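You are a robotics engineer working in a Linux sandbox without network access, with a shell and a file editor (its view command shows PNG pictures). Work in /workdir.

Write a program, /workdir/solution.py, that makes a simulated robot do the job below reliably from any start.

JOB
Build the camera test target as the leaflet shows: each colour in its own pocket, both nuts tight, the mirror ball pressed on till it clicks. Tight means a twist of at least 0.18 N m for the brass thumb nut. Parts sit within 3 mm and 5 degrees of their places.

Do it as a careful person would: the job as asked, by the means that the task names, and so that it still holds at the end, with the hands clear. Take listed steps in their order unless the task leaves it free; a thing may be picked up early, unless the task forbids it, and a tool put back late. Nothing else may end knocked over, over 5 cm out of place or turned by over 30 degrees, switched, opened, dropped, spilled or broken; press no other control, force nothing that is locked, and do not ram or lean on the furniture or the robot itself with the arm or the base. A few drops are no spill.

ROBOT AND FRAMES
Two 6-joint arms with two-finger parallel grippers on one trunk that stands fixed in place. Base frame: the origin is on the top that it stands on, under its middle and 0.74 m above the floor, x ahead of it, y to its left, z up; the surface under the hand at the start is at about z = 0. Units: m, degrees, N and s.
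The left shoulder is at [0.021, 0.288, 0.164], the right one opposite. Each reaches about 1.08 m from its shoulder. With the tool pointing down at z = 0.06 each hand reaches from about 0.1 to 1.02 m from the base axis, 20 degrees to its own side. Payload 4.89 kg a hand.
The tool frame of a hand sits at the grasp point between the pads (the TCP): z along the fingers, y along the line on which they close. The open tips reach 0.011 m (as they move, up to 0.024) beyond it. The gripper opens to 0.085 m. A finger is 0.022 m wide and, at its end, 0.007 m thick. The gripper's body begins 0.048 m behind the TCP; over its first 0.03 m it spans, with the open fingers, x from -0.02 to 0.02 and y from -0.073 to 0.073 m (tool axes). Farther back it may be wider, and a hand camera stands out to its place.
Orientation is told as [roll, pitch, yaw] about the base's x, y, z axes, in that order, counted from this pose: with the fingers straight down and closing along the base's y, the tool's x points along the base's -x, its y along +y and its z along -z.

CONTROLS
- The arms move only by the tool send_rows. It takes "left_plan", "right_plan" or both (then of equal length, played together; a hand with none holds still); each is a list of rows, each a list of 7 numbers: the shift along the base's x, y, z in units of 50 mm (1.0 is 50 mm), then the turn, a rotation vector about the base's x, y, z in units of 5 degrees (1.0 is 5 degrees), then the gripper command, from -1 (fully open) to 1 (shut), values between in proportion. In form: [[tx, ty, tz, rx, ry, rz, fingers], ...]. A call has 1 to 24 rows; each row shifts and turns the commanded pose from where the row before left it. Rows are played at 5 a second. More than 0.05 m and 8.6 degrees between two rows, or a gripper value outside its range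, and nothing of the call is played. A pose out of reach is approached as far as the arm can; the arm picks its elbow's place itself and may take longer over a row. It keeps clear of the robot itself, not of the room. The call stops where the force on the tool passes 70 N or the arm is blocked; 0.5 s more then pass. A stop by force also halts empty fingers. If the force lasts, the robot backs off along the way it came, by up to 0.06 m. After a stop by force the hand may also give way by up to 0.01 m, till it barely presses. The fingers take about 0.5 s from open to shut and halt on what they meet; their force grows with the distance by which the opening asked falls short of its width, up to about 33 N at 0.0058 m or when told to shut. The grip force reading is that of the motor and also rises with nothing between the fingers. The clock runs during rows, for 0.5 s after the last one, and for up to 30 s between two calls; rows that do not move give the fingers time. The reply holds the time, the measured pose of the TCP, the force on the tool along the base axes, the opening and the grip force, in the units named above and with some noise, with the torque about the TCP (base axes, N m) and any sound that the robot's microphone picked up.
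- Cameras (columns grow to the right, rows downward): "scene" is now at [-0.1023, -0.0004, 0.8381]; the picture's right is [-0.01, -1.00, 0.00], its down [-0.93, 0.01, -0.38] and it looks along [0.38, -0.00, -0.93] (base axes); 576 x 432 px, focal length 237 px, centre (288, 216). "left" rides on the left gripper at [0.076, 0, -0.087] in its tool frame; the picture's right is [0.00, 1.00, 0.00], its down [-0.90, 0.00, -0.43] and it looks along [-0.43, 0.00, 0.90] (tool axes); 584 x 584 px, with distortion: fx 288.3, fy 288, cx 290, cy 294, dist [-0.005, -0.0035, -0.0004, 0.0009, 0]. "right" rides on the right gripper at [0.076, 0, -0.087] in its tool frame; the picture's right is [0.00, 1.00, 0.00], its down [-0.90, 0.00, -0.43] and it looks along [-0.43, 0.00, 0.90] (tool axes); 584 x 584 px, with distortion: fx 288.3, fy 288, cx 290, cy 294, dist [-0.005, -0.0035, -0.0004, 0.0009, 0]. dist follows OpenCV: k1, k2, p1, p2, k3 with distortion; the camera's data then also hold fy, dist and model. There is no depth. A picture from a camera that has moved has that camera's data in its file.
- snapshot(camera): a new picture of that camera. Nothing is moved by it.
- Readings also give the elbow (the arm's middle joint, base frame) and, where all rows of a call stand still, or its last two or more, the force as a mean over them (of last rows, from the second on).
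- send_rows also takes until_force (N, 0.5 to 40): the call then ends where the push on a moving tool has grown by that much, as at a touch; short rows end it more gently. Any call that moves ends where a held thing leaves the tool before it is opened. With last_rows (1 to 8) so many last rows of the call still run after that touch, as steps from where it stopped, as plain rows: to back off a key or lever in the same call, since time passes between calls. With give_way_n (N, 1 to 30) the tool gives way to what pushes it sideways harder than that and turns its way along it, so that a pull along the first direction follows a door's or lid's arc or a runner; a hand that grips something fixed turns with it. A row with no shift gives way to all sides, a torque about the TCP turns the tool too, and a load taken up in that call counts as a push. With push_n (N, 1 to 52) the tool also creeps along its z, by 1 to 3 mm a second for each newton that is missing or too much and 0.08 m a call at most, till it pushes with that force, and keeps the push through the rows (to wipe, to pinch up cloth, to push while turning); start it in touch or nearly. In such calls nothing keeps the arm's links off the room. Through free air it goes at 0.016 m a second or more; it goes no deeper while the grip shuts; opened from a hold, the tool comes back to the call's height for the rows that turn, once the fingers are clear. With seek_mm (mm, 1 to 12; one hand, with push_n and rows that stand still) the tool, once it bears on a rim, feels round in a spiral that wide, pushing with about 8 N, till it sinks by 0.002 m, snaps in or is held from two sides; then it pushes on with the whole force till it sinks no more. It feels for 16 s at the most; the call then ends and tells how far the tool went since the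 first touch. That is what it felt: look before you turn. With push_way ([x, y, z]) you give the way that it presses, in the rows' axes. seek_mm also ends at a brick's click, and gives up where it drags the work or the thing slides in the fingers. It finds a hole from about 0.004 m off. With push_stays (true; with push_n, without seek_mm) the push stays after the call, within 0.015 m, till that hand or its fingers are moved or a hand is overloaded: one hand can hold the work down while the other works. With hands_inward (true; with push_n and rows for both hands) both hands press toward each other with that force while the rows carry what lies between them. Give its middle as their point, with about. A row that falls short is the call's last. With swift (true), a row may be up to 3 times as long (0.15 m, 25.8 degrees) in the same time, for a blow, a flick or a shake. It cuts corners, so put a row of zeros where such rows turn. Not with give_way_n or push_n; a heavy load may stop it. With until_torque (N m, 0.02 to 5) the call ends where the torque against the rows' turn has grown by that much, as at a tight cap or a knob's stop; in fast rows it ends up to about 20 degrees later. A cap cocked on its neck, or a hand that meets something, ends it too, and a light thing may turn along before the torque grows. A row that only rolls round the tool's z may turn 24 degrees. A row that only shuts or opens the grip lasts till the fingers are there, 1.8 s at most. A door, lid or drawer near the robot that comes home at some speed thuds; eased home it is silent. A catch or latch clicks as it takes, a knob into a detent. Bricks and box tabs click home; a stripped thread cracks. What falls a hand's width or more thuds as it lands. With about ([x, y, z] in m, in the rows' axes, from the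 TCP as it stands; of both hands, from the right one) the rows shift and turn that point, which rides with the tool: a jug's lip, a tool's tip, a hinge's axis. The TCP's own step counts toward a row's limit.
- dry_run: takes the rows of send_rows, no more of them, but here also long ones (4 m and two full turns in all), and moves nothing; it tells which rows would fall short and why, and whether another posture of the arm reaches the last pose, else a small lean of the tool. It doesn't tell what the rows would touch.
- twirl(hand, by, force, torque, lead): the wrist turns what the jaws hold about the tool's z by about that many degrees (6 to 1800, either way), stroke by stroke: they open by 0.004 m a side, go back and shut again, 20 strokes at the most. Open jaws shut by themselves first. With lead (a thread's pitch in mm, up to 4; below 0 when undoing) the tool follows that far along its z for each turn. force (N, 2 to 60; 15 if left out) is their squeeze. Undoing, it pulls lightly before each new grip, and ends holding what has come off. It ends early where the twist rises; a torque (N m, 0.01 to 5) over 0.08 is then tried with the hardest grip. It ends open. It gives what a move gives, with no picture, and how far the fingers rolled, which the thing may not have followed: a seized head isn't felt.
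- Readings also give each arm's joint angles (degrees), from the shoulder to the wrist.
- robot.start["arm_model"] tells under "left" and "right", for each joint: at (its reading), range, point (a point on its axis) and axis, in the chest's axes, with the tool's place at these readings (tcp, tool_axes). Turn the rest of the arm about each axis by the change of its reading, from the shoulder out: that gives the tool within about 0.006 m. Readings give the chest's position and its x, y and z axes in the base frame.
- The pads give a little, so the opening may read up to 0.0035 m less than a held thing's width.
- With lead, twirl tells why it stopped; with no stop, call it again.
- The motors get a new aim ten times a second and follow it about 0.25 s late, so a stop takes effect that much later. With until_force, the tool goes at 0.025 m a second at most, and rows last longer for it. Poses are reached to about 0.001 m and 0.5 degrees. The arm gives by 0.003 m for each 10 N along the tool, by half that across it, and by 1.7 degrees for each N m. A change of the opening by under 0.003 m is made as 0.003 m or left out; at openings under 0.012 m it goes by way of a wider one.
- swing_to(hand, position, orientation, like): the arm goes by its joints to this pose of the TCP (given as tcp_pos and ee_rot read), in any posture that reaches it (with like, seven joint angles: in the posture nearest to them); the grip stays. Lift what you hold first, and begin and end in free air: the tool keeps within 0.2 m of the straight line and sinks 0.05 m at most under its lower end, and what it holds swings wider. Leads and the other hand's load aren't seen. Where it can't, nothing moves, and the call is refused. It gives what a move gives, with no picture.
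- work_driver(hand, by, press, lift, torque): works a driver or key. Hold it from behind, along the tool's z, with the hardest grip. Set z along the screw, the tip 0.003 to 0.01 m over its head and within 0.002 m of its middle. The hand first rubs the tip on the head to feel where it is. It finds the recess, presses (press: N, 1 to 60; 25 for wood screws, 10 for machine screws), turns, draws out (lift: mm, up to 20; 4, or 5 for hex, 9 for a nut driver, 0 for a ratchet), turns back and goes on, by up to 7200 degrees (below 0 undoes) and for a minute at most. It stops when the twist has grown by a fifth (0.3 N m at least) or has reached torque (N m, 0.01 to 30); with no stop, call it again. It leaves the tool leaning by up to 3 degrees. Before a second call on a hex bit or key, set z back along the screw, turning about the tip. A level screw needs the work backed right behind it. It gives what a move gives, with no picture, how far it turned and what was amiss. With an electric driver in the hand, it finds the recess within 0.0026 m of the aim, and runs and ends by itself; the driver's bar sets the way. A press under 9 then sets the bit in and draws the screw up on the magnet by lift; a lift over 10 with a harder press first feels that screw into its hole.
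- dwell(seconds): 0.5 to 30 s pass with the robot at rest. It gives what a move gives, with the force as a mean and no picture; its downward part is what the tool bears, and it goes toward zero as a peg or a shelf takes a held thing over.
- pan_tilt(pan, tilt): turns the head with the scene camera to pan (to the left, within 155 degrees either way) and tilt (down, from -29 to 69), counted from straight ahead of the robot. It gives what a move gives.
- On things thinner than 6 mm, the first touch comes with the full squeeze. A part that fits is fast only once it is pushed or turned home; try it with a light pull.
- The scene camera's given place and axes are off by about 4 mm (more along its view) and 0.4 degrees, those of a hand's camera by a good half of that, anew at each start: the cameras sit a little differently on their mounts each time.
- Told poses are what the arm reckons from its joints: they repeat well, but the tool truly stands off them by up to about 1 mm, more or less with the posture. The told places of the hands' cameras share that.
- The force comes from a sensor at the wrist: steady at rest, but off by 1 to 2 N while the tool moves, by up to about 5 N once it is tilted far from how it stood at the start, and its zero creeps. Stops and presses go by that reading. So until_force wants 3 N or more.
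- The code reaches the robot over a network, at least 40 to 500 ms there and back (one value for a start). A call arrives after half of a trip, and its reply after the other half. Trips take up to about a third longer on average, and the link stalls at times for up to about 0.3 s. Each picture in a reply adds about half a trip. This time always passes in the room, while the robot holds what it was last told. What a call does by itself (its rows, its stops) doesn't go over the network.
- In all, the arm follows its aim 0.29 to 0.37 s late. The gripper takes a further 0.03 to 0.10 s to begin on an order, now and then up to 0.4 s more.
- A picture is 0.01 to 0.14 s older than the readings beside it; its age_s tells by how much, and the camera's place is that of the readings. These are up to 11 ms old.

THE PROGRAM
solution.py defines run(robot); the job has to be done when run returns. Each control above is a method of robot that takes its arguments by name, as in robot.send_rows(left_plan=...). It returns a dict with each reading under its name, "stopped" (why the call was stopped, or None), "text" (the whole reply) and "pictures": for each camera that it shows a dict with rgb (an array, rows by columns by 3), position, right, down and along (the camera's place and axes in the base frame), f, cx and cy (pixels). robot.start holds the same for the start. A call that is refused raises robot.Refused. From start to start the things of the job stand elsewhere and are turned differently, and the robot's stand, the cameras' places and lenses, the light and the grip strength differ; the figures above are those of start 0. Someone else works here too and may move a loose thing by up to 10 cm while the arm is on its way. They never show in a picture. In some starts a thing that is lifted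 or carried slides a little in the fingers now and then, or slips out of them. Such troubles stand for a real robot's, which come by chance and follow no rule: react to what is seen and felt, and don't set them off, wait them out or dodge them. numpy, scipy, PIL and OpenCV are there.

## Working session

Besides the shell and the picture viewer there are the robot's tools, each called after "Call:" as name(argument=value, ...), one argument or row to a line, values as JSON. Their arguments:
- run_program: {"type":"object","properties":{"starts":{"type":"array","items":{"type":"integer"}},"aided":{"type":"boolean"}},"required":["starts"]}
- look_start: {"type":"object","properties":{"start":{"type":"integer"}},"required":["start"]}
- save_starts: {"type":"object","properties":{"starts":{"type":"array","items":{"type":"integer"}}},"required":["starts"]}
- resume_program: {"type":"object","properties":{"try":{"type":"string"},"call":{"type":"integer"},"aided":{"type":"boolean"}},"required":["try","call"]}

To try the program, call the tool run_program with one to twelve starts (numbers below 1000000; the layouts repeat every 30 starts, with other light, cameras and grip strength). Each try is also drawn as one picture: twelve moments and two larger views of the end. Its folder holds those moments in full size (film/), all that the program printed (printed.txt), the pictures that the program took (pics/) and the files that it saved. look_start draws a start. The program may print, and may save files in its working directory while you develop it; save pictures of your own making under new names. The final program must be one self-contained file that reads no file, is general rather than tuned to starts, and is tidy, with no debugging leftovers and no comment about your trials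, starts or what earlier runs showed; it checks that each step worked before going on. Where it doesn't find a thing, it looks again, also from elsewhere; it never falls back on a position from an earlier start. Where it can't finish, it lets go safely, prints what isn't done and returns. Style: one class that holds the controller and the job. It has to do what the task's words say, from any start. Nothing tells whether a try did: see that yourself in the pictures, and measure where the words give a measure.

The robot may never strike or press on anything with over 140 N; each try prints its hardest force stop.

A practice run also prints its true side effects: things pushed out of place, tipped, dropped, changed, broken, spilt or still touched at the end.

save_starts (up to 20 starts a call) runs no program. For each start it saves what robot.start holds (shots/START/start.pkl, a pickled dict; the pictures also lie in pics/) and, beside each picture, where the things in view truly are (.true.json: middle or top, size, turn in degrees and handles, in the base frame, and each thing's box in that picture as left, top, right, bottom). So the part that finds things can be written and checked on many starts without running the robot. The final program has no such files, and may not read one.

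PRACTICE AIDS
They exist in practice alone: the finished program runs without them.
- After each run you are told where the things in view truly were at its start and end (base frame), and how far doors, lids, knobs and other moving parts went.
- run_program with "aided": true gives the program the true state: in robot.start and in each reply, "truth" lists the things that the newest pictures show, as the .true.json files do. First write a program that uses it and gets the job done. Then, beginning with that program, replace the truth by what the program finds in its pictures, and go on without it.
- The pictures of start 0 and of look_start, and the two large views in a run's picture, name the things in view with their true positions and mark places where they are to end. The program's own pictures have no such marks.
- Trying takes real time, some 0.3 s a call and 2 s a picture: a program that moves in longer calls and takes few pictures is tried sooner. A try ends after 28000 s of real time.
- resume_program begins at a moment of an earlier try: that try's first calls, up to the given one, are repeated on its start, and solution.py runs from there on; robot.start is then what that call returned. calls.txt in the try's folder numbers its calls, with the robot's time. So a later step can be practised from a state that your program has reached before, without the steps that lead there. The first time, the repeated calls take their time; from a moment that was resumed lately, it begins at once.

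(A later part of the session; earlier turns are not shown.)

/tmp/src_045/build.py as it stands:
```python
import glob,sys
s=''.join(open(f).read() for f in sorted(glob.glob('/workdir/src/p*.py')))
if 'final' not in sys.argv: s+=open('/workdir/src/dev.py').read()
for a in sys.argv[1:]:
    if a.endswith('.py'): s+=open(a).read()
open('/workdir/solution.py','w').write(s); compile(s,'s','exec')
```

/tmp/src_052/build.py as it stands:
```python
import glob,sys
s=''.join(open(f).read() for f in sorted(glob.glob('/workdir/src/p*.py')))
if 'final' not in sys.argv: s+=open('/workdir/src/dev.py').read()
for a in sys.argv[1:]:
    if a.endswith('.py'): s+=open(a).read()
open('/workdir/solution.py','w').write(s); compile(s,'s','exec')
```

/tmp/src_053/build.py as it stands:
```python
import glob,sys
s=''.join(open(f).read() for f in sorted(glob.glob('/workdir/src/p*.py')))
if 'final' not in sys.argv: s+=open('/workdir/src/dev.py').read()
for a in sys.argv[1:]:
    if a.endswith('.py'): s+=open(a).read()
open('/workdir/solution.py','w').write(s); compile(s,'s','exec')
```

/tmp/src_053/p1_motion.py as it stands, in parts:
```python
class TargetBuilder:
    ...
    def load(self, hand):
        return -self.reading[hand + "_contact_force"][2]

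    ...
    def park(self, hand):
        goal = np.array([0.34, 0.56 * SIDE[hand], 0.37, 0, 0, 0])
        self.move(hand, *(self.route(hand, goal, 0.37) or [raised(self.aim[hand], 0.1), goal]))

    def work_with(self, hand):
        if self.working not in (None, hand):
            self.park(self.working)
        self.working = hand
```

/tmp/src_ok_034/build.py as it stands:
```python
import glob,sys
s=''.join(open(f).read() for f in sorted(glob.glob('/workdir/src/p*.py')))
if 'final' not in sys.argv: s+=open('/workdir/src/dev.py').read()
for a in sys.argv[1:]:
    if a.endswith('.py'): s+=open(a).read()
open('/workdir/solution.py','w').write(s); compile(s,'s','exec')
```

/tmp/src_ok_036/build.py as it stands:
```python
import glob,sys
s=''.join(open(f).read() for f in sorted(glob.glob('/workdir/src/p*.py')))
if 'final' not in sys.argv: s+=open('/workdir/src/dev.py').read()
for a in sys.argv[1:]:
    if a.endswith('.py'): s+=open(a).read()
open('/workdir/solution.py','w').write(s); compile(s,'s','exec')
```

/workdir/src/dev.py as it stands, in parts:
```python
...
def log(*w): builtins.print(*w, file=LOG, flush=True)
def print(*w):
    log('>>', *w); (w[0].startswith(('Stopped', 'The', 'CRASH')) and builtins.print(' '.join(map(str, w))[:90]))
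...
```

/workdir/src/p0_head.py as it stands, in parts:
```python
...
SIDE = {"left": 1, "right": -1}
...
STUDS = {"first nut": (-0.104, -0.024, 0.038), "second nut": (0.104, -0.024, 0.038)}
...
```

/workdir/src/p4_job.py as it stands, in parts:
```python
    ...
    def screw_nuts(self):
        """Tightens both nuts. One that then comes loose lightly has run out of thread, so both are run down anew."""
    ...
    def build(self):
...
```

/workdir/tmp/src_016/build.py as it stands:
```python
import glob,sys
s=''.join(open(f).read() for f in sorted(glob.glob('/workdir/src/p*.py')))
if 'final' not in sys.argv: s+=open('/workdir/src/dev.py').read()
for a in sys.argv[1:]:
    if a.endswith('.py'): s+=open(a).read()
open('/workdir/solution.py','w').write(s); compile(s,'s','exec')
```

Call:
run_program(
  starts=[211,209,205],
  aided=true,
)

```text
start 211: the program ran to its end; ended at 1156 s after 753 calls; force stops 0; side effects: none; picture: runs/075_start211/film.png
truly, at the start (base frame, m): target base middle [0.251, -0.023, 0.02], turned -98.0 degrees; red block middle [0.289, -0.332, 0.013], turned 104.0 degrees; green block middle [0.35, -0.384, 0.013], turned -86.0 degrees; blue block middle [0.258, -0.238, 0.013], turned -86.0 degrees; white block middle [0.344, -0.308, 0.013], turned -86.0 degrees; grey block middle [0.27, -0.39, 0.013], turned -86.0 degrees; yellow block middle [0.338, -0.232, 0.013], turned -86.0 degrees; window mask middle [0.353, 0.305, 0.025], turned -94.0 degrees; brass thumb nut middle [0.228, 0.333, 0.012], turned -83.0 degrees; brass thumb nut middle [0.237, 0.263, 0.012], turned -83.0 degrees; mirror ball middle [0.243, 0.188, 0.035], turned -83.0 degrees; yellow t-shirt middle [0.568, -0.42, 0.036],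 its own corners (two of the hem, then the upper outer ends) [[0.489, -0.425, 0.005], [0.561, -0.417, 0.005], [0.617, -0.519, 0.005], [0.513, -0.344, 0.005]], the middle of its top edge [0.652, -0.443, 0.009], 20% lying open; blue washing tub middle [0.565, -0.43, 0.043], turned -90.0 degrees; target leaflet middle [0.568, -0.023, 0.133], turned -98.0 degrees; block tray middle [0.304, -0.311, 0.006], turned -86.0 degrees; mask tray middle [0.301, 0.266, 0.008], turned -83.0 degrees
truly, at the end (base frame, m): target base middle [0.25, -0.023, 0.02], turned -97.0 degrees; red block middle [0.261, 0.032, 0.019], turned 83.0 degrees; green block middle [0.254, -0.023, 0.019], turned -97.0 degrees; blue block middle [0.248, -0.079, 0.019], turned -97.0 degrees; grey block middle [0.199, -0.017, 0.019], turned -97.0 degrees; yellow block middle [0.192, -0.073, 0.019], turned -97.0 degrees; window mask middle [0.226, -0.021, 0.038], turned -97.0 degrees; brass thumb nut middle [0.214, -0.124, 0.04], turned -154.0 degrees; brass thumb nut middle [0.239, 0.083, 0.04], turned 141.0 degrees; mirror ball middle [0.316, -0.031, 0.059], turned -98.0 degrees; block tray middle [0.304, -0.311, 0.006], turned -86.0 degrees; target leaflet middle [0.568, -0.023, 0.133], turned -98.0 degrees; mask tray middle [0.301, 0.266, 0.008], turned -83.0 degrees; yellow t-shirt middle [0.568, -0.42, 0.036], its own corners (two of the hem, then the upper outer ends) [[0.489, -0.425, 0.005], [0.561, -0.417, 0.005], [0.617, -0.519, 0.005], [0.513, -0.344, 0.005]], the middle of its top edge [0.652, -0.443, 0.009], 20% lying open; blue washing tub middle [0.565, -0.43, 0.043], turned -90.0 degrees
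The camera test target is built.
UNDO grip 44 A: peak before 3deg 0.34, moving [0.56, 0.29, 0.32], turned -9 B: peak before 3deg 0.25, moving [0.38, 0.24, 0.3], turned -11

start 209: the program ran to its end; ended at 1428 s after 976 calls; force stops 0; side effects: none; picture: runs/075_start209/film.png
truly, at the start (base frame, m): target base middle [0.251, -0.022, 0.02], turned -153.0 degrees; red block middle [0.262, -0.299, 0.013], turned -12.0 degrees; green block middle [0.354, -0.38, 0.013], turned -91.0 degrees; blue block middle [0.278, -0.226, 0.013], turned -91.0 degrees; white block middle [0.356, -0.304, 0.013], turned -91.0 degrees; grey block middle [0.274, -0.378, 0.013], turned -91.0 degrees; yellow block middle [0.358, -0.228, 0.013], turned -91.0 degrees; window mask middle [0.338, 0.263, 0.025], turned -94.0 degrees; brass thumb nut middle [0.241, 0.345, 0.012], turned -94.0 degrees; brass thumb nut middle [0.237, 0.275, 0.012], turned -94.0 degrees; mirror ball middle [0.228, 0.201, 0.035], turned -94.0 degrees; target leaflet middle [0.579, 0.006, 0.133], turned -92.0 degrees; folded blue t-shirt middle [0.585, 0.435, 0.031], turned -89.0 degrees; folded red t-shirt middle [0.595, 0.439, 0.01], turned -91.0 degrees; yellow t-shirt middle [0.568, -0.421, 0.036], its own corners (two of the hem, then the upper outer ends) [[0.489, -0.425, 0.005], [0.561, -0.417, 0.005], [0.617, -0.519, 0.005], [0.513, -0.344, 0.005]], the middle of its top edge [0.652, -0.444, 0.009], 20% lying open; blue washing tub middle [0.565, -0.43, 0.043], turned -90.0 degrees
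truly, at the end (base frame, m): target base middle [0.25, -0.022, 0.02], turned -153.0 degrees; red block middle [0.301, -0.001, 0.019], turned 27.0 degrees; green block middle [0.251, -0.026, 0.019], turned -63.0 degrees; blue block middle [0.201, -0.051, 0.019], turned -63.0 degrees; white block middle [0.276, 0.05, 0.019], turned -63.0 degrees; grey block middle [0.226, 0.024, 0.019], turned -63.0 degrees; yellow block middle [0.177, 0.0, 0.019], turned -63.0 degrees; window mask middle [0.238, -0.001, 0.038], turned 27.0 degrees; brass thumb nut middle [0.146, -0.048, 0.04], turned 178.0 degrees; brass thumb nut middle [0.332, 0.046, 0.04], turned 132.0 degrees; mirror ball middle [0.28, -0.081, 0.059], turned -139.0 degrees; block tray middle [0.316, -0.303, 0.006], turned -91.0 degrees; mask tray middle [0.3, 0.266, 0.008], turned -94.0 degrees; yellow t-shirt middle [0.568, -0.421, 0.036], its own corners (two of the hem, then the upper outer ends) [[0.489, -0.425, 0.005], [0.561, -0.417, 0.005], [0.617, -0.519, 0.005], [0.513, -0.344, 0.005]], the middle of its top edge [0.652, -0.444, 0.009], 20% lying open; target leaflet middle [0.579, 0.006, 0.133], turned -92.0 degrees; blue washing tub middle [0.565, -0.43, 0.043], turned -90.0 degrees
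The camera test target is built.
UNDO grip 28 A: peak before 3deg 0.15, moving [0.32, 0.3, 0.19, 0.27], turned -11 B: peak before 3deg 0.30, moving [0.12, 0.1, 0.07, 0.04], turned -9

start 205: the program ran to its end; ended at 1449 s after 871 calls; force stops 0; side effects: none; picture: runs/075_start205/film.png
truly, at the start (base frame, m): target base middle [0.317, 0.078, 0.02], turned -167.0 degrees; red block middle [0.262, -0.21, 0.013], turned -170.0 degrees; green block middle [0.355, -0.277, 0.013], turned -86.0 degrees; blue block middle [0.266, -0.13, 0.013], turned -86.0 degrees; white block middle [0.35, -0.201, 0.013], turned -86.0 degrees; grey block middle [0.275, -0.282, 0.013], turned -86.0 degrees; yellow block middle [0.345, -0.125, 0.013], turned -86.0 degrees; window mask middle [0.334, 0.363, 0.025], turned -90.0 degrees; brass thumb nut middle [0.232, 0.438, 0.012], turned -90.0 degrees; brass thumb nut middle [0.232, 0.368, 0.012], turned -90.0 degrees; mirror ball middle [0.228, 0.293, 0.035], turned -90.0 degrees; target leaflet middle [0.581, 0.068, 0.133], turned -94.0 degrees; folded blue t-shirt middle [0.585, 0.535, 0.031], turned -89.0 degrees; folded red t-shirt middle [0.595, 0.539, 0.01], turned -91.0 degrees; mask tray middle [0.296, 0.363, 0.008], turned -90.0 degrees; yellow t-shirt middle [0.568, -0.321, 0.036], its own corners (two of the hem, then the upper outer ends) [[0.489, -0.325, 0.005], [0.561, -0.317, 0.005], [0.617, -0.419, 0.005], [0.513, -0.244, 0.005]], the middle of its top edge [0.652, -0.344, 0.009], 20% lying open
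truly, at the end (base frame, m): target base middle [0.316, 0.077, 0.02], turned -167.0 degrees; red block middle [0.371, 0.086, 0.019], turned -167.0 degrees; green block middle [0.317, 0.073, 0.019], turned -77.0 degrees; blue block middle [0.262, 0.061, 0.019], turned -77.0 degrees; white block middle [0.359, 0.141, 0.019], turned -77.0 degrees; grey block middle [0.304, 0.128, 0.019], turned -77.0 degrees; yellow block middle [0.25, 0.115, 0.019], turned -77.0 degrees; window mask middle [0.31, 0.101, 0.038], turned 13.0 degrees; brass thumb nut middle [0.209, 0.076, 0.04], turned -170.0 degrees; brass thumb nut middle [0.412, 0.124, 0.04], turned 141.0 degrees; mirror ball middle [0.331, 0.012, 0.059], turned 165.0 degrees; block tray middle [0.31, -0.203, 0.006], turned -86.0 degrees; mask tray middle [0.296, 0.363, 0.008], turned -90.0 degrees; target leaflet middle [0.581, 0.068, 0.133], turned -94.0 degrees
The camera test target is built.
UNDO grip 32 A: peak before 3deg 0.49, moving [0.21, 0.34, 0.26, 0.23], turned -11 B: peak before 3deg 0.26, moving [0.39, 0.39, 0.37], turned -10
```

```bash
cd /workdir; for d in runs/075_*; do echo "== $d"; grep -E "nut \[|worked|>>|STOP" $d/log.txt | sed -e 's/np.float64(\([^)]*\))/\1/g' -e 's/0\.\([0-9][0-9]*\)/.\1/g' -e 's/, / /g' | cut -c1-260; done
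```

```text
== runs/075_start205
   [374 640s v59] worked first nut tighten 0 True turns 5.90 grip 32.1
   [478 886s v65] worked second nut tighten 0 True turns 5.90 grip 31.6
   [504 924s v66] first nut ['|' .06 .06 .04 .09 .07 .07 .08 .08 .09 .08 .08 .09 .09 .11 .09 .11 .12]
   [506 927s v66] worked first nut tighten .09 True turns 6.14 grip 31.9
   [521 948s v67] second nut ['|' -.04 .08 .1 .08 .1 .12]
   [523 952s v67] worked second nut tighten .09 True turns 5.98 grip 31.7
   [539 973s v68] first nut ['|' .17 .16 .16 .18 .21 .19 .34]
   [541 976s v68] worked first nut tighten .2 True turns 6.23 grip 31.9
   [559 1001s v69] second nut ['|' .13 .18 .16 .17 .18 .18 .16 .23 .23]
   [561 1004s v69] worked second nut tighten .2 True turns 6.11 grip 31.4
   [579 1029s v70] first nut ['|' .21 .18 .09 .02 -.04 .09 .24 .4 .42]
   [581 1032s v70] worked first nut tighten .32 True turns 6.36 grip 32.0
   [602 1061s v71] second nut ['|' .19 .14 .1 .07 .0 .02 .27 .28 .25 .21 .36 .34]
   [604 1063s v71] worked second nut tighten .32 True turns 6.27 grip 32.0
   [640 1115s v72] first nut ['|' .44 .33 .31 .27 .17 .15 .03 -.04 .15 .49 .36 .26 .31 .18 .16 .07 .01 -.11 .4 .42 .37 .23 .24 .17 -.03 .05 -.09]
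   [642 1118s v72] worked first nut tighten .44 True turns 6.73 grip 32.0
   [678 1171s v73] second nut ['|' .04 -.07 .31 .41 .39 .48 .44 .42 .39 .36 .27 .23 .16 .09 -.04 .01 .35 .46 .4 .45 .36 .31 .22 .16 .1 .02 .09]
   [680 1175s v73] worked second nut tighten .44 True turns 6.65 grip 32.2
   [691 1196s v74] first nut ['|' -.32 -.36]
   [721 1241s v74] first nut ['|' .35 .41 .32 .28 .23 .17 .1 .03 -.11 .24 .42 .37 .31 .22 .19 .13 .01 -.04 .18 .54 .4 .41 .29 .16 .13 .05 .02]
   [723 1245s v74] worked first nut clamps .24 True turns 7.08 grip 31.9
   [733 1264s v75] second nut ['|' -.49]
   [763 1310s v75] second nut ['|' .4 .36 .31 .25 .2 .1 .02 -.04 .2 .5 .39 .35 .29 .19 .12 .07 -.02 .02 .42 .41 .31 .26 .19 .18 .09 -.01 -.1]
   [765 1312s v75] worked second nut clamps .24 True turns 7.01 grip 31.9
>> The camera test target is built.
== runs/075_start209
      STOP 74 stopped in row 5 (right hand): the held thing left the tool; the commanded pose is now the measured one
>> blue block: the hand stopped on its way (stopped in row 5 (right hand): the held thing left the tool; the commanded pose is now the measured one)
   [402 631s v66] worked first nut tighten 0 True turns 5.90 grip 28.1
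   [506 858s v72] worked second nut tighten 0 True turns 5.90 grip 27.5
   [539 900s v73] first nut ['|' .01 .04 .04 .02 .03 .05 .04 .06 .04 .06 .03 .08 .06 .05 .1 .05 .08 .08 .09 .11 .08 .09 .11 .11]
   [541 903s v73] worked first nut tighten .09 True turns 6.23 grip 27.9
   [560 928s v74] second nut ['|' -.07 .04 .08 .09 .06 .06 .06 .08 .13 .11]
   [562 932s v74] worked second nut tighten .09 True turns 6.04 grip 27.9
   [581 957s v75] first nut ['|' .17 .16 .08 .05 .03 -.05 .08 .2 .24 .25]
   [583 961s v75] worked first nut tighten .2 True turns 6.37 grip 28.5
   [603 986s v76] second nut ['|' .1 .08 .12 .17 .08 .15 .18 .19 .15 .24 .21]
   [605 990s v76] worked second nut tighten .2 True turns 6.19 grip 27.6
   [617 1005s v77] first nut ['|' .24 .35 .33]
   [619 1008s v77] worked first nut tighten .32 True turns 6.41 grip 27.7
   [639 1032s v78] second nut ['|' -.12 .19 .2 .21 .27 .23 .23 .32 .32 .33 .34]
   [641 1034s v78] worked second nut tighten .32 True turns 6.34 grip 27.9
   [677 1079s v79] first nut ['|' -.04 .07 .44 .3 .27 .25 .17 -.04 -.02 -.05 -.02 .36 .31 .3 .18 .24 .13 .07 .01 -.06 .25 .3 .33 .28 .21 .18 .1]
   [679 1083s v79] worked first nut tighten .44 True turns 6.78 grip 27.9
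   [715 1129s v80] second nut ['|' -.08 .37 .28 .23 .21 .16 .1 .06 -.03 -.11 .3 .34 .32 .22 .16 .08 .11 .03 -.11 .22 .35 .35 .26 .17 .13 .08 .01]
   [717 1133s v80] worked second nut tighten .44 True turns 6.71 grip 27.6
   [734 1159s v81] first nut ['|' -.15 -.13 -.04 -.03 .07 -.2 -.31 -.33]
   [764 1197s v81] first nut ['|' .01 -.14 .25 .36 .28 .22 .19 .15 .07 .01 -.08 .2 .34 .27 .24 .19 .15 .08 .05 -.02 .13 .33 .26 .24 .22 .2 .09]
   [766 1200s v81] worked first nut clamps .24 True turns 7.05 grip 27.2
   [784 1227s v82] second nut ['|' -.2 -.18 -.12 -.05 .02 .12 -.19 -.33 -.36]
   [814 1266s v82] second nut ['|' .3 .47 .35 .26 .15 .2 .18 .08 .01 -.01 .09 .35 .33 .24 .24 .2 .1 .05 -.1 .01 .37 .34 .27 .26 .23 .14 .07]
   [816 1269s v82] worked second nut clamps .24 True turns 6.96 grip 27.8
>> The camera test target is built.
== runs/075_start211
   [366 577s v58] worked first nut tighten 0 True turns 5.90 grip 44.2
   [470 805s v64] worked second nut tighten 0 True turns 5.90 grip 43.9
   [493 834s v65] first nut ['|' .04 .05 .04 .04 .07 .09 .05 .08 .07 .06 .08 .09 .11 .11]
   [495 837s v65] worked first nut tighten .09 True turns 6.09 grip 43.4
   [515 862s v66] second nut ['|' .02 .03 .05 .07 .09 .07 .11 .09 .08 .11 .12]
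   [517 864s v66] worked second nut tighten .09 True turns 6.05 grip 43.7
   [543 896s v67] first nut ['|' .21 .16 .15 .22 .2 .2 .13 .2 .09 -.05 -.12 .28 .16 .24 .18 .17 .4]
   [545 898s v67] worked first nut tighten .2 True turns 6.33 grip 44.0
   [561 919s v68] second nut ['|' -.05 .15 .19 .19 .13 .26 .22]
   [563 921s v68] worked second nut tighten .2 True turns 6.15 grip 43.6
   [574 935s v69] first nut ['|' .4 .47]
   [576 937s v69] worked first nut tighten .32 True turns 6.35 grip 43.7
   [589 953s v70] second nut ['|' .34 .31 .33 .37]
   [591 955s v70] worked second nut tighten .32 True turns 6.20 grip 44.1
   [602 968s v71] first nut ['|' .53 .47]
   [604 970s v71] worked first nut tighten .44 True turns 6.38 grip 43.7
   [622 991s v72] second nut ['|' -.12 .29 .31 .32 .43 .44 .44 .51 .53]
   [624 994s v72] worked second nut tighten .44 True turns 6.33 grip 43.6
   [634 1009s v73] first nut ['|' -.43]
   [640 1020s v73] first nut ['|' .18 .53 .45]
   [642 1022s v73] worked first nut clamps .24 True turns 6.41 grip 43.7
   [656 1042s v74] second nut ['|' -.21 -.24 -.22 -.32 -.3]
   [666 1056s v74] second nut ['|' .2 .08 -.01 -.01 .41 .46 .45]
   [668 1058s v74] worked second nut clamps .24 True turns 6.35 grip 43.8
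>> The camera test target is built.
```

```bash
cd /workdir; cat > tmp/mk_remedy.sh <<'E'
d=$1
n=$(python3 -c "import pickle;print(len(pickle.load(open('$d/views.pkl','rb')))-1)")
python3 tmp/resume.py $d $n "j.aim = {h: np.r_[j.reading[h + '_tcp_pos'], j.reading[h + '_ee_rot']] for h in SIDE}; j.working = None; j.work_with('left')
j.turns = {n: 6.4 for n in STUDS}
j.screw_nuts(); j.park('left')"
cat tmp/x_resume.py tmp/x_both.py > tmp/x_all.py; python3 src/build.py tmp/x_all.py
E
grep -n "def work_with" -A12 src/p1_motion.py; grep -n "def park" -A12 src/p1_motion.py; bash tmp/mk_remedy.sh runs/075_start211
```

```text
163:    def work_with(self, hand):
164-        if self.working not in (None, hand):
165-            self.park(self.working)
166-        self.working = hand
167-
159:    def park(self, hand):
160-        goal = np.array([0.34, 0.56 * SIDE[hand], 0.37, 0, 0, 0])
161-        self.move(hand, *(self.route(hand, goal, 0.37) or [raised(self.aim[hand], 0.1), goal]))
162-
163-    def work_with(self, hand):
164-        if self.working not in (None, hand):
165-            self.park(self.working)
166-        self.working = hand
167-
call 700
```

Call:
resume_program(
  try="053_start211",
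  call=589,
  aided=true,
)

```text
start 211: the program ran to its end; ended at 1678 s after 580 calls; force stops 0; side effects: none; picture: runs/076_start211/film.png
truly, at the start (base frame, m): target base middle [0.251, -0.023, 0.02], turned -98.0 degrees; red block middle [0.289, -0.332, 0.013], turned 104.0 degrees; green block middle [0.35, -0.384, 0.013], turned -86.0 degrees; blue block middle [0.258, -0.238, 0.013], turned -86.0 degrees; white block middle [0.344, -0.308, 0.013], turned -86.0 degrees; grey block middle [0.27, -0.39, 0.013], turned -86.0 degrees; yellow block middle [0.338, -0.232, 0.013], turned -86.0 degrees; window mask middle [0.353, 0.305, 0.025], turned -94.0 degrees; brass thumb nut middle [0.228, 0.333, 0.012], turned -83.0 degrees; brass thumb nut middle [0.237, 0.263, 0.012], turned -83.0 degrees; mirror ball middle [0.243, 0.188, 0.035], turned -83.0 degrees; yellow t-shirt middle [0.568, -0.42, 0.036], its own corners (two of the hem, then the upper outer ends) [[0.489, -0.425, 0.005], [0.561, -0.417, 0.005], [0.617, -0.519, 0.005], [0.513, -0.344, 0.005]], the middle of its top edge [0.652, -0.443, 0.009], 20% lying open; blue washing tub middle [0.565, -0.43, 0.043], turned -90.0 degrees; target leaflet middle [0.568, -0.023, 0.133], turned -98.0 degrees; block tray middle [0.304, -0.311, 0.006], turned -86.0 degrees; mask tray middle [0.301, 0.266, 0.008], turned -83.0 degrees
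truly, at the end (base frame, m): target base middle [0.248, -0.029, 0.02], turned -96.0 degrees; red block middle [0.257, 0.026, 0.019], turned 84.0 degrees; green block middle [0.251, -0.029, 0.019], turned -96.0 degrees; blue block middle [0.246, -0.084, 0.019], turned -96.0 degrees; grey block middle [0.196, -0.023, 0.019], turned -96.0 degrees; yellow block middle [0.191, -0.079, 0.019], turned -96.0 degrees; window mask middle [0.223, -0.027, 0.038], turned -96.0 degrees; brass thumb nut middle [0.235, 0.077, 0.04], turned 168.0 degrees; brass thumb nut middle [0.214, -0.13, 0.04], turned 157.0 degrees; mirror ball middle [0.314, -0.035, 0.059], turned -96.0 degrees; block tray middle [0.304, -0.311, 0.006], turned -86.0 degrees; target leaflet middle [0.568, -0.023, 0.133], turned -98.0 degrees; mask tray middle [0.301, 0.266, 0.008], turned -83.0 degrees; yellow t-shirt middle [0.568, -0.42, 0.036], its own corners (two of the hem, then the upper outer ends) [[0.489, -0.425, 0.005], [0.561, -0.417, 0.005], [0.617, -0.519, 0.005], [0.513, -0.344, 0.005]], the middle of its top edge [0.652, -0.443, 0.009], 20% lying open; blue washing tub middle [0.565, -0.43, 0.043], turned -90.0 degrees
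UNDO grip 43 A: peak before 3deg 0.42, moving [0.62, 0.3, 0.52], turned -10 B: peak before 3deg 0.45, moving [0.4, 0.26, 0.39], turned -11
```

```bash
cd /workdir; cat > tmp/nuts.sh <<'E'
for d in "$@"; do echo "== $d"; grep -E "nut \[|worked|>>|STOP|Error" $d/log.txt | sed -e 's/np.float64(\([^)]*\))/\1/g' -e 's/0\.\([0-9][0-9]*\)/.\1/g' -e 's/, / /g' -e 's/^ *\[[^]]*\] //' | cut -c1-200; done
E
bash tmp/nuts.sh runs/076_*; bash tmp/mk_remedy.sh runs/075_start209
```

```text
== runs/076_start211
worked first nut tighten 0 True turns 6.40 grip 0
worked second nut tighten 0 True turns 6.40 grip 0
first nut ['|' .38]
worked first nut tighten .09 True turns 6.41 grip 44.0
second nut ['|' .65]
worked second nut tighten .09 True turns 6.41 grip 43.8
first nut ['|' .43]
worked first nut tighten .2 True turns 6.43 grip 43.3
second nut ['|' .62]
worked second nut tighten .2 True turns 6.43 grip 44.1
first nut ['|' .36 .56]
worked first nut tighten .32 True turns 6.45 grip 43.5
second nut ['|' .62]
worked second nut tighten .32 True turns 6.44 grip 43.9
first nut ['|' .22 .66]
worked first nut tighten .44 True turns 6.48 grip 43.6
second nut ['|' .64]
worked second nut tighten .44 True turns 6.45 grip 43.2
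first nut ['|' -.31 -.48]
first nut ['|' .57]
worked first nut clamps .24 True turns 6.46 grip 44.0
second nut ['|' -.16 -.19 -.1 -.15 -.17 -.09 -.08 -.13 -.1 -.13 -.11 -.12 -.11 -.09 -.08 -.08 -.11 -.1]
worked second nut clamps .24 False turns 6.20 grip 43.8
>> second nut: it is eased off to level the mask
worked second nut spin 4.1000000000000005 True turns 4.10 grip 43.4
>> first nut: it is eased off to level the mask
worked first nut spin 4.1000000000000005 True turns 4.10 grip 43.5
worked first nut tighten 0 True turns 5.90 grip 43.3
worked second nut tighten 0 True turns 5.90 grip 43.8
first nut ['|' .04 .02 .04 .05 .06 .05 .05 .05 .05 .06 .07 .06 .05 .07 .07 .07 .1 .08 .08 .12 .11]
worked first nut tighten .09 True turns 6.19 grip 43.4
second nut ['|' .05 .05 .04 .05 .08 .07 .07 .07 .07 .11 .09 .1 .08 .06 -.07 .07 .1 .1]
worked second nut tighten .09 True turns 6.15 grip 43.5
first nut ['|' .05 -.1 .14 .12 .17 .22 .22]
worked first nut tighten .2 True turns 6.29 grip 43.7
second nut ['|' .14 .15 .15 .23 .18 .25 .22]
worked second nut tighten .2 True turns 6.25 grip 44.0
first nut ['|' .31 .26 .33 .36]
worked first nut tighten .32 True turns 6.34 grip 43.3
second nut ['|' .27 .31 .26 .32 .37 .38]
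worked second nut tighten .32 True turns 6.33 grip 43.8
first nut ['|' -.1 .29 .53 .43 .59]
worked first nut tighten .44 True turns 6.41 grip 43.7
second nut ['|' .11 -.01 -.13 .39 .4 .44 .53 .61]
worked second nut tighten .44 True turns 6.44 grip 43.9
first nut ['|' -.16 -.08 .02 .18 -.24 -.5]
first nut ['|' .1 -.01 -.14 .33 .48 .39 .48 .31 .3 .18 .07 -.01 .01 .46 .65]
worked first nut clamps .24 True turns 6.53 grip 43.2
second nut ['|' .13 -.27 -.38]
second nut ['|' .39 .23 .22 .07 .0 -.05 .42 .6]
worked second nut clamps .24 True turns 6.50 grip 43.7
call 857
```

Call:
resume_program(
  try="053_start209",
  call=808,
  aided=true,
)

```text
start 209: the program ran to its end; ended at 2232 s after 757 calls; force stops 0; side effects: none; picture: runs/077_start209/film.png
truly, at the start (base frame, m): target base middle [0.251, -0.022, 0.02], turned -153.0 degrees; red block middle [0.262, -0.299, 0.013], turned -12.0 degrees; green block middle [0.354, -0.38, 0.013], turned -91.0 degrees; blue block middle [0.278, -0.226, 0.013], turned -91.0 degrees; white block middle [0.356, -0.304, 0.013], turned -91.0 degrees; grey block middle [0.274, -0.378, 0.013], turned -91.0 degrees; yellow block middle [0.358, -0.228, 0.013], turned -91.0 degrees; window mask middle [0.338, 0.263, 0.025], turned -94.0 degrees; brass thumb nut middle [0.241, 0.345, 0.012], turned -94.0 degrees; brass thumb nut middle [0.237, 0.275, 0.012], turned -94.0 degrees; mirror ball middle [0.228, 0.201, 0.035], turned -94.0 degrees; target leaflet middle [0.579, 0.006, 0.133], turned -92.0 degrees; folded blue t-shirt middle [0.585, 0.435, 0.031], turned -89.0 degrees; folded red t-shirt middle [0.595, 0.439, 0.01], turned -91.0 degrees; yellow t-shirt middle [0.568, -0.421, 0.036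], its own corners (two of the hem, then the upper outer ends) [[0.489, -0.425, 0.005], [0.561, -0.417, 0.005], [0.617, -0.519, 0.005], [0.513, -0.344, 0.005]], the middle of its top edge [0.652, -0.444, 0.009], 20% lying open; blue washing tub middle [0.565, -0.43, 0.043], turned -90.0 degrees
truly, at the end (base frame, m): target base middle [0.249, -0.019, 0.02], turned -153.0 degrees; red block middle [0.3, 0.002, 0.019], turned 27.0 degrees; green block middle [0.251, -0.023, 0.019], turned -63.0 degrees; blue block middle [0.201, -0.048, 0.019], turned -63.0 degrees; white block middle [0.275, 0.052, 0.019], turned -63.0 degrees; grey block middle [0.225, 0.027, 0.019], turned -63.0 degrees; yellow block middle [0.176, 0.002, 0.019], turned -63.0 degrees; window mask middle [0.238, 0.003, 0.038], turned 27.0 degrees; brass thumb nut middle [0.145, -0.044, 0.04], turned -173.0 degrees; brass thumb nut middle [0.331, 0.049, 0.04], turned 97.0 degrees; mirror ball middle [0.278, -0.078, 0.059], turned -140.0 degrees; block tray middle [0.316, -0.303, 0.006], turned -91.0 degrees; mask tray middle [0.304, 0.266, 0.008], turned -95.0 degrees; yellow t-shirt middle [0.568, -0.421, 0.036], its own corners (two of the hem, then the upper outer ends) [[0.489, -0.425, 0.005], [0.561, -0.417, 0.005], [0.617, -0.519, 0.005], [0.513, -0.344, 0.005]], the middle of its top edge [0.652, -0.444, 0.009], 20% lying open; target leaflet middle [0.579, 0.006, 0.133], turned -92.0 degrees; blue washing tub middle [0.565, -0.43, 0.043], turned -90.0 degrees
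UNDO grip 28 A: peak before 3deg 0.47, moving [0.33, 0.29, 0.28, 0.24], turned -10 B: peak before 3deg 0.21, moving [0.25, 0.25, 0.33], turned -11
```

```bash
cd /workdir; bash tmp/nuts.sh runs/077_*
```

```text
== runs/077_start209
worked first nut tighten 0 True turns 6.40 grip 0
worked second nut tighten 0 True turns 6.40 grip 0
first nut ['|' .18 .11]
worked first nut tighten .09 True turns 6.43 grip 27.8
second nut ['|' -.05 -.08 .25]
worked second nut tighten .09 True turns 6.44 grip 27.8
first nut ['|' .19 .1 .03 -.01 -.12 .28 .36]
worked first nut tighten .2 True turns 6.52 grip 28.2
second nut ['|' -.02 -.07 .22 .42]
worked second nut tighten .2 True turns 6.50 grip 27.8
first nut ['|' .13 .14 .1 .01 -.1 .19 .41 .33]
worked first nut tighten .32 True turns 6.63 grip 27.6
second nut ['|' .02 -.08 .25 .43]
worked second nut tighten .32 True turns 6.55 grip 27.9
first nut ['|' .22 .11 .09 .07 -.07 .2 .42 .34 .28 .25 .17 .05 .07 -.01 .13 .32 .29 .24 .21 .14 .12 .04 -.05 .07 .5 .34 .26]
worked first nut tighten .44 True turns 7.01 grip 27.8
second nut ['|' -.01 -.1 .12 .34 .33 .27 .16 .11 .05 .01 -.1 .24 .42 .31 .27 .22 .12 .08 -.01 -.1 .21 .41 .35 .23 .17 .12 .06]
worked second nut tighten .44 True turns 6.92 grip 27.5
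first nut ['|' .07 .05 -.09 -.37]
first nut ['|' .24 .18 .11 .05 -.04 .03 .42 .34 .25 .22 .14 .11 .04 .0 -.03 .43 .29 .29 .25 .18 .12 .06 .01 -.11 .3 .35 .32]
worked first nut clamps .24 True turns 7.33 grip 27.9
second nut ['|' -.1 -.16 -.03 .0 .04 -.04 -.22 -.21 -.22 -.19 -.19 -.19 -.18 -.1 -.07 -.15 -.2 -.09]
worked second nut clamps .24 False turns 6.68 grip 28.0
>> second nut: it is eased off to level the mask
worked second nut spin 4.1000000000000005 True turns 4.10 grip 28.3
>> first nut: it is eased off to level the mask
worked first nut spin 4.1000000000000005 True turns 4.10 grip 28.0
worked first nut tighten 0 True turns 5.90 grip 27.3
worked second nut tighten 0 True turns 5.90 grip 27.0
first nut ['|' .05 .04 .04 .04 .05 .08 .06 .04 .06 .1 .08 .11 .1]
worked first nut tighten .09 True turns 6.08 grip 27.7
second nut ['|' .07 .06 -.02 -.12 .09 .07 .1 .1]
worked second nut tighten .09 True turns 6.01 grip 27.4
first nut ['|' .07 .0 -.09 .11 .1 .1 .14 .15 .14 .21 .18 .25 .18 .23 .27]
worked first nut tighten .2 True turns 6.29 grip 27.3
second nut ['|' .17 .19 .18 .24 .23]
worked second nut tighten .2 True turns 6.08 grip 27.7
first nut ['|' .14 .07 .08 .02 -.08 .28 .32 .29 .36 .39]
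worked first nut tighten .32 True turns 6.42 grip 28.0
second nut ['|' .06 -.01 -.09 .08 .26 .26 .28 .37 .35]
worked second nut tighten .32 True turns 6.20 grip 28.3
first nut ['|' .43 .31 .28 .25 .19 .1 .03 .0 -.08 .24 .32 .22 .18 .22 .13 .05 -.04 -.1 .17 .34 .31 .24 .17 .16 .1 .02 -.08]
worked first nut tighten .44 True turns 6.80 grip 28.0
second nut ['|' .42 .26 .24 .22 .14 .12 .01 -.03 -.12 .28 .31 .28 .23 .19 .13 .06 -.01 -.09 .15 .33 .31 .23 .15 .09 .09 .03 -.04]
worked second nut tighten .44 True turns 6.58 grip 27.9
first nut ['|' -.23 -.23 -.07 -.14 -.04 .0 .05 -.12 -.4]
first nut ['|' .34 .35 .25 .2 .21 .15 .09 .01 -.08 .29 .33 .32 .28 .22 .14 .08 .02 -.09 .07 .35 .31 .21 .23 .19 .1 .05 -.02]
worked first nut clamps .24 True turns 7.05 grip 27.6
second nut ['|' -.28 -.1 -.17 -.17 -.08 .02 .08 -.15 -.13 -.34]
second nut ['|' .43 .29 .3 .27 .18 .16 .07 .0 -.05 .34 .39 .28 .24 .18 .12 .05 -.02 -.12 .22 .34 .31 .24 .26 .08 .13 .04 -.05]
worked second nut clamps .24 True turns 6.81 grip 28.0
```

```bash
cd /workdir
python3 src/build.py final; awk 'length>120' solution.py; sed -n '/--- screwing/,/--- the job/p' solution.py | sed -n '62,125p'
```

```text
        return sorted(twists)[-2:][0] > TIGHT

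    def tighten(self, hand, name, first, last, torque):
        """Spins the nut down to the mask and twists it for a stroke at most; whether it then holds this torque."""
        return (self.spin(hand, name, first, last, max(FREE_TURNS, self.turns[name]))
                and (torque == 0 or self.twist(hand, name, first, last, torque)))

    def clamps(self, hand, name, first, last, torque):
        """Whether the nut also resists being undone with this torque; if so, it is tightened again."""
        if not self.twist(hand, name, last, last + 90, torque):
            return False
        return any(self.twist(hand, name, first, last, TWISTS[-1]) for _ in range(2))

    def on_stud(self, hand, name):
        """Whether the nut is to be seen on its stud; notes at what level."""
        self.look_at_base(hand)
        middle = middle_of("nut", self.seat(name))
        views = self.look_round(hand, middle, 30, 3)
        place = self.resting_place(views, "nut", middle, 0)
        found = self.misfit(name, views, place) < 1 and apart(place, self.seat(name)) < 0.004 and not toppled(place)
        self.note_level(name, place if found else frame(SEATS[name]))
        return found

    def work_nut(self, name, work, amount):
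        """Sets the nut on if need be and does this work on it; returns what the work does, or None after a mishap."""
        if name not in self.seated:
            self.install(name)
        hand = "left"
        try:
            done = work(hand, name, *self.over_nut(hand, name), amount)
            self.move(hand, opening=0.036)
            self.move(hand, raised(self.aim[hand], 0.04))
        except RuntimeError as trouble:
            print(f"{name}: {trouble}")
            self.let_go(hand)
            if not self.on_stud(hand, name):
                self.seated.discard(name)
            return None
        return done

    def tighten_evenly(self):
        """Brings both nuts down and tightens them by turns, so that the mask stays level."""
        for torque in TWISTS:
            waiting = list(STUDS)
            for _ in range(14):
                waiting = [name for name in waiting if not self.work_nut(name, self.tighten, torque)]
            if waiting:
                raise RuntimeError(f"the {waiting[0]} isn't tight")

    def screw_nuts(self):
        """Tightens both nuts. One that then comes loose lightly has run out of thread, so both are run down anew."""
        self.tighten_evenly()
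        for _ in range(3):
            held = {name: self.work_nut(name, self.clamps, TIGHT) for name in STUDS}
            if all(held.values()):
                return
            if None not in held.values():
                for name in sorted(STUDS, key=held.get):
                    print(f"{name}: it is eased off to level the mask")
                    self.turns[name] = TIGHT_TURNS if held[name] else FREE_TURNS - 0.1
                    self.work_nut(name, self.spin, FREE_TURNS - 1.8)
            self.tighten_evenly()

    # ---------------------------------------------------------------- the job
```

```bash
cd /workdir; cp solution.py tmp/solution_final_078.py; rm -rf /tmp/src_078; cp -r src /tmp/src_078
```

```text
(no output)
```

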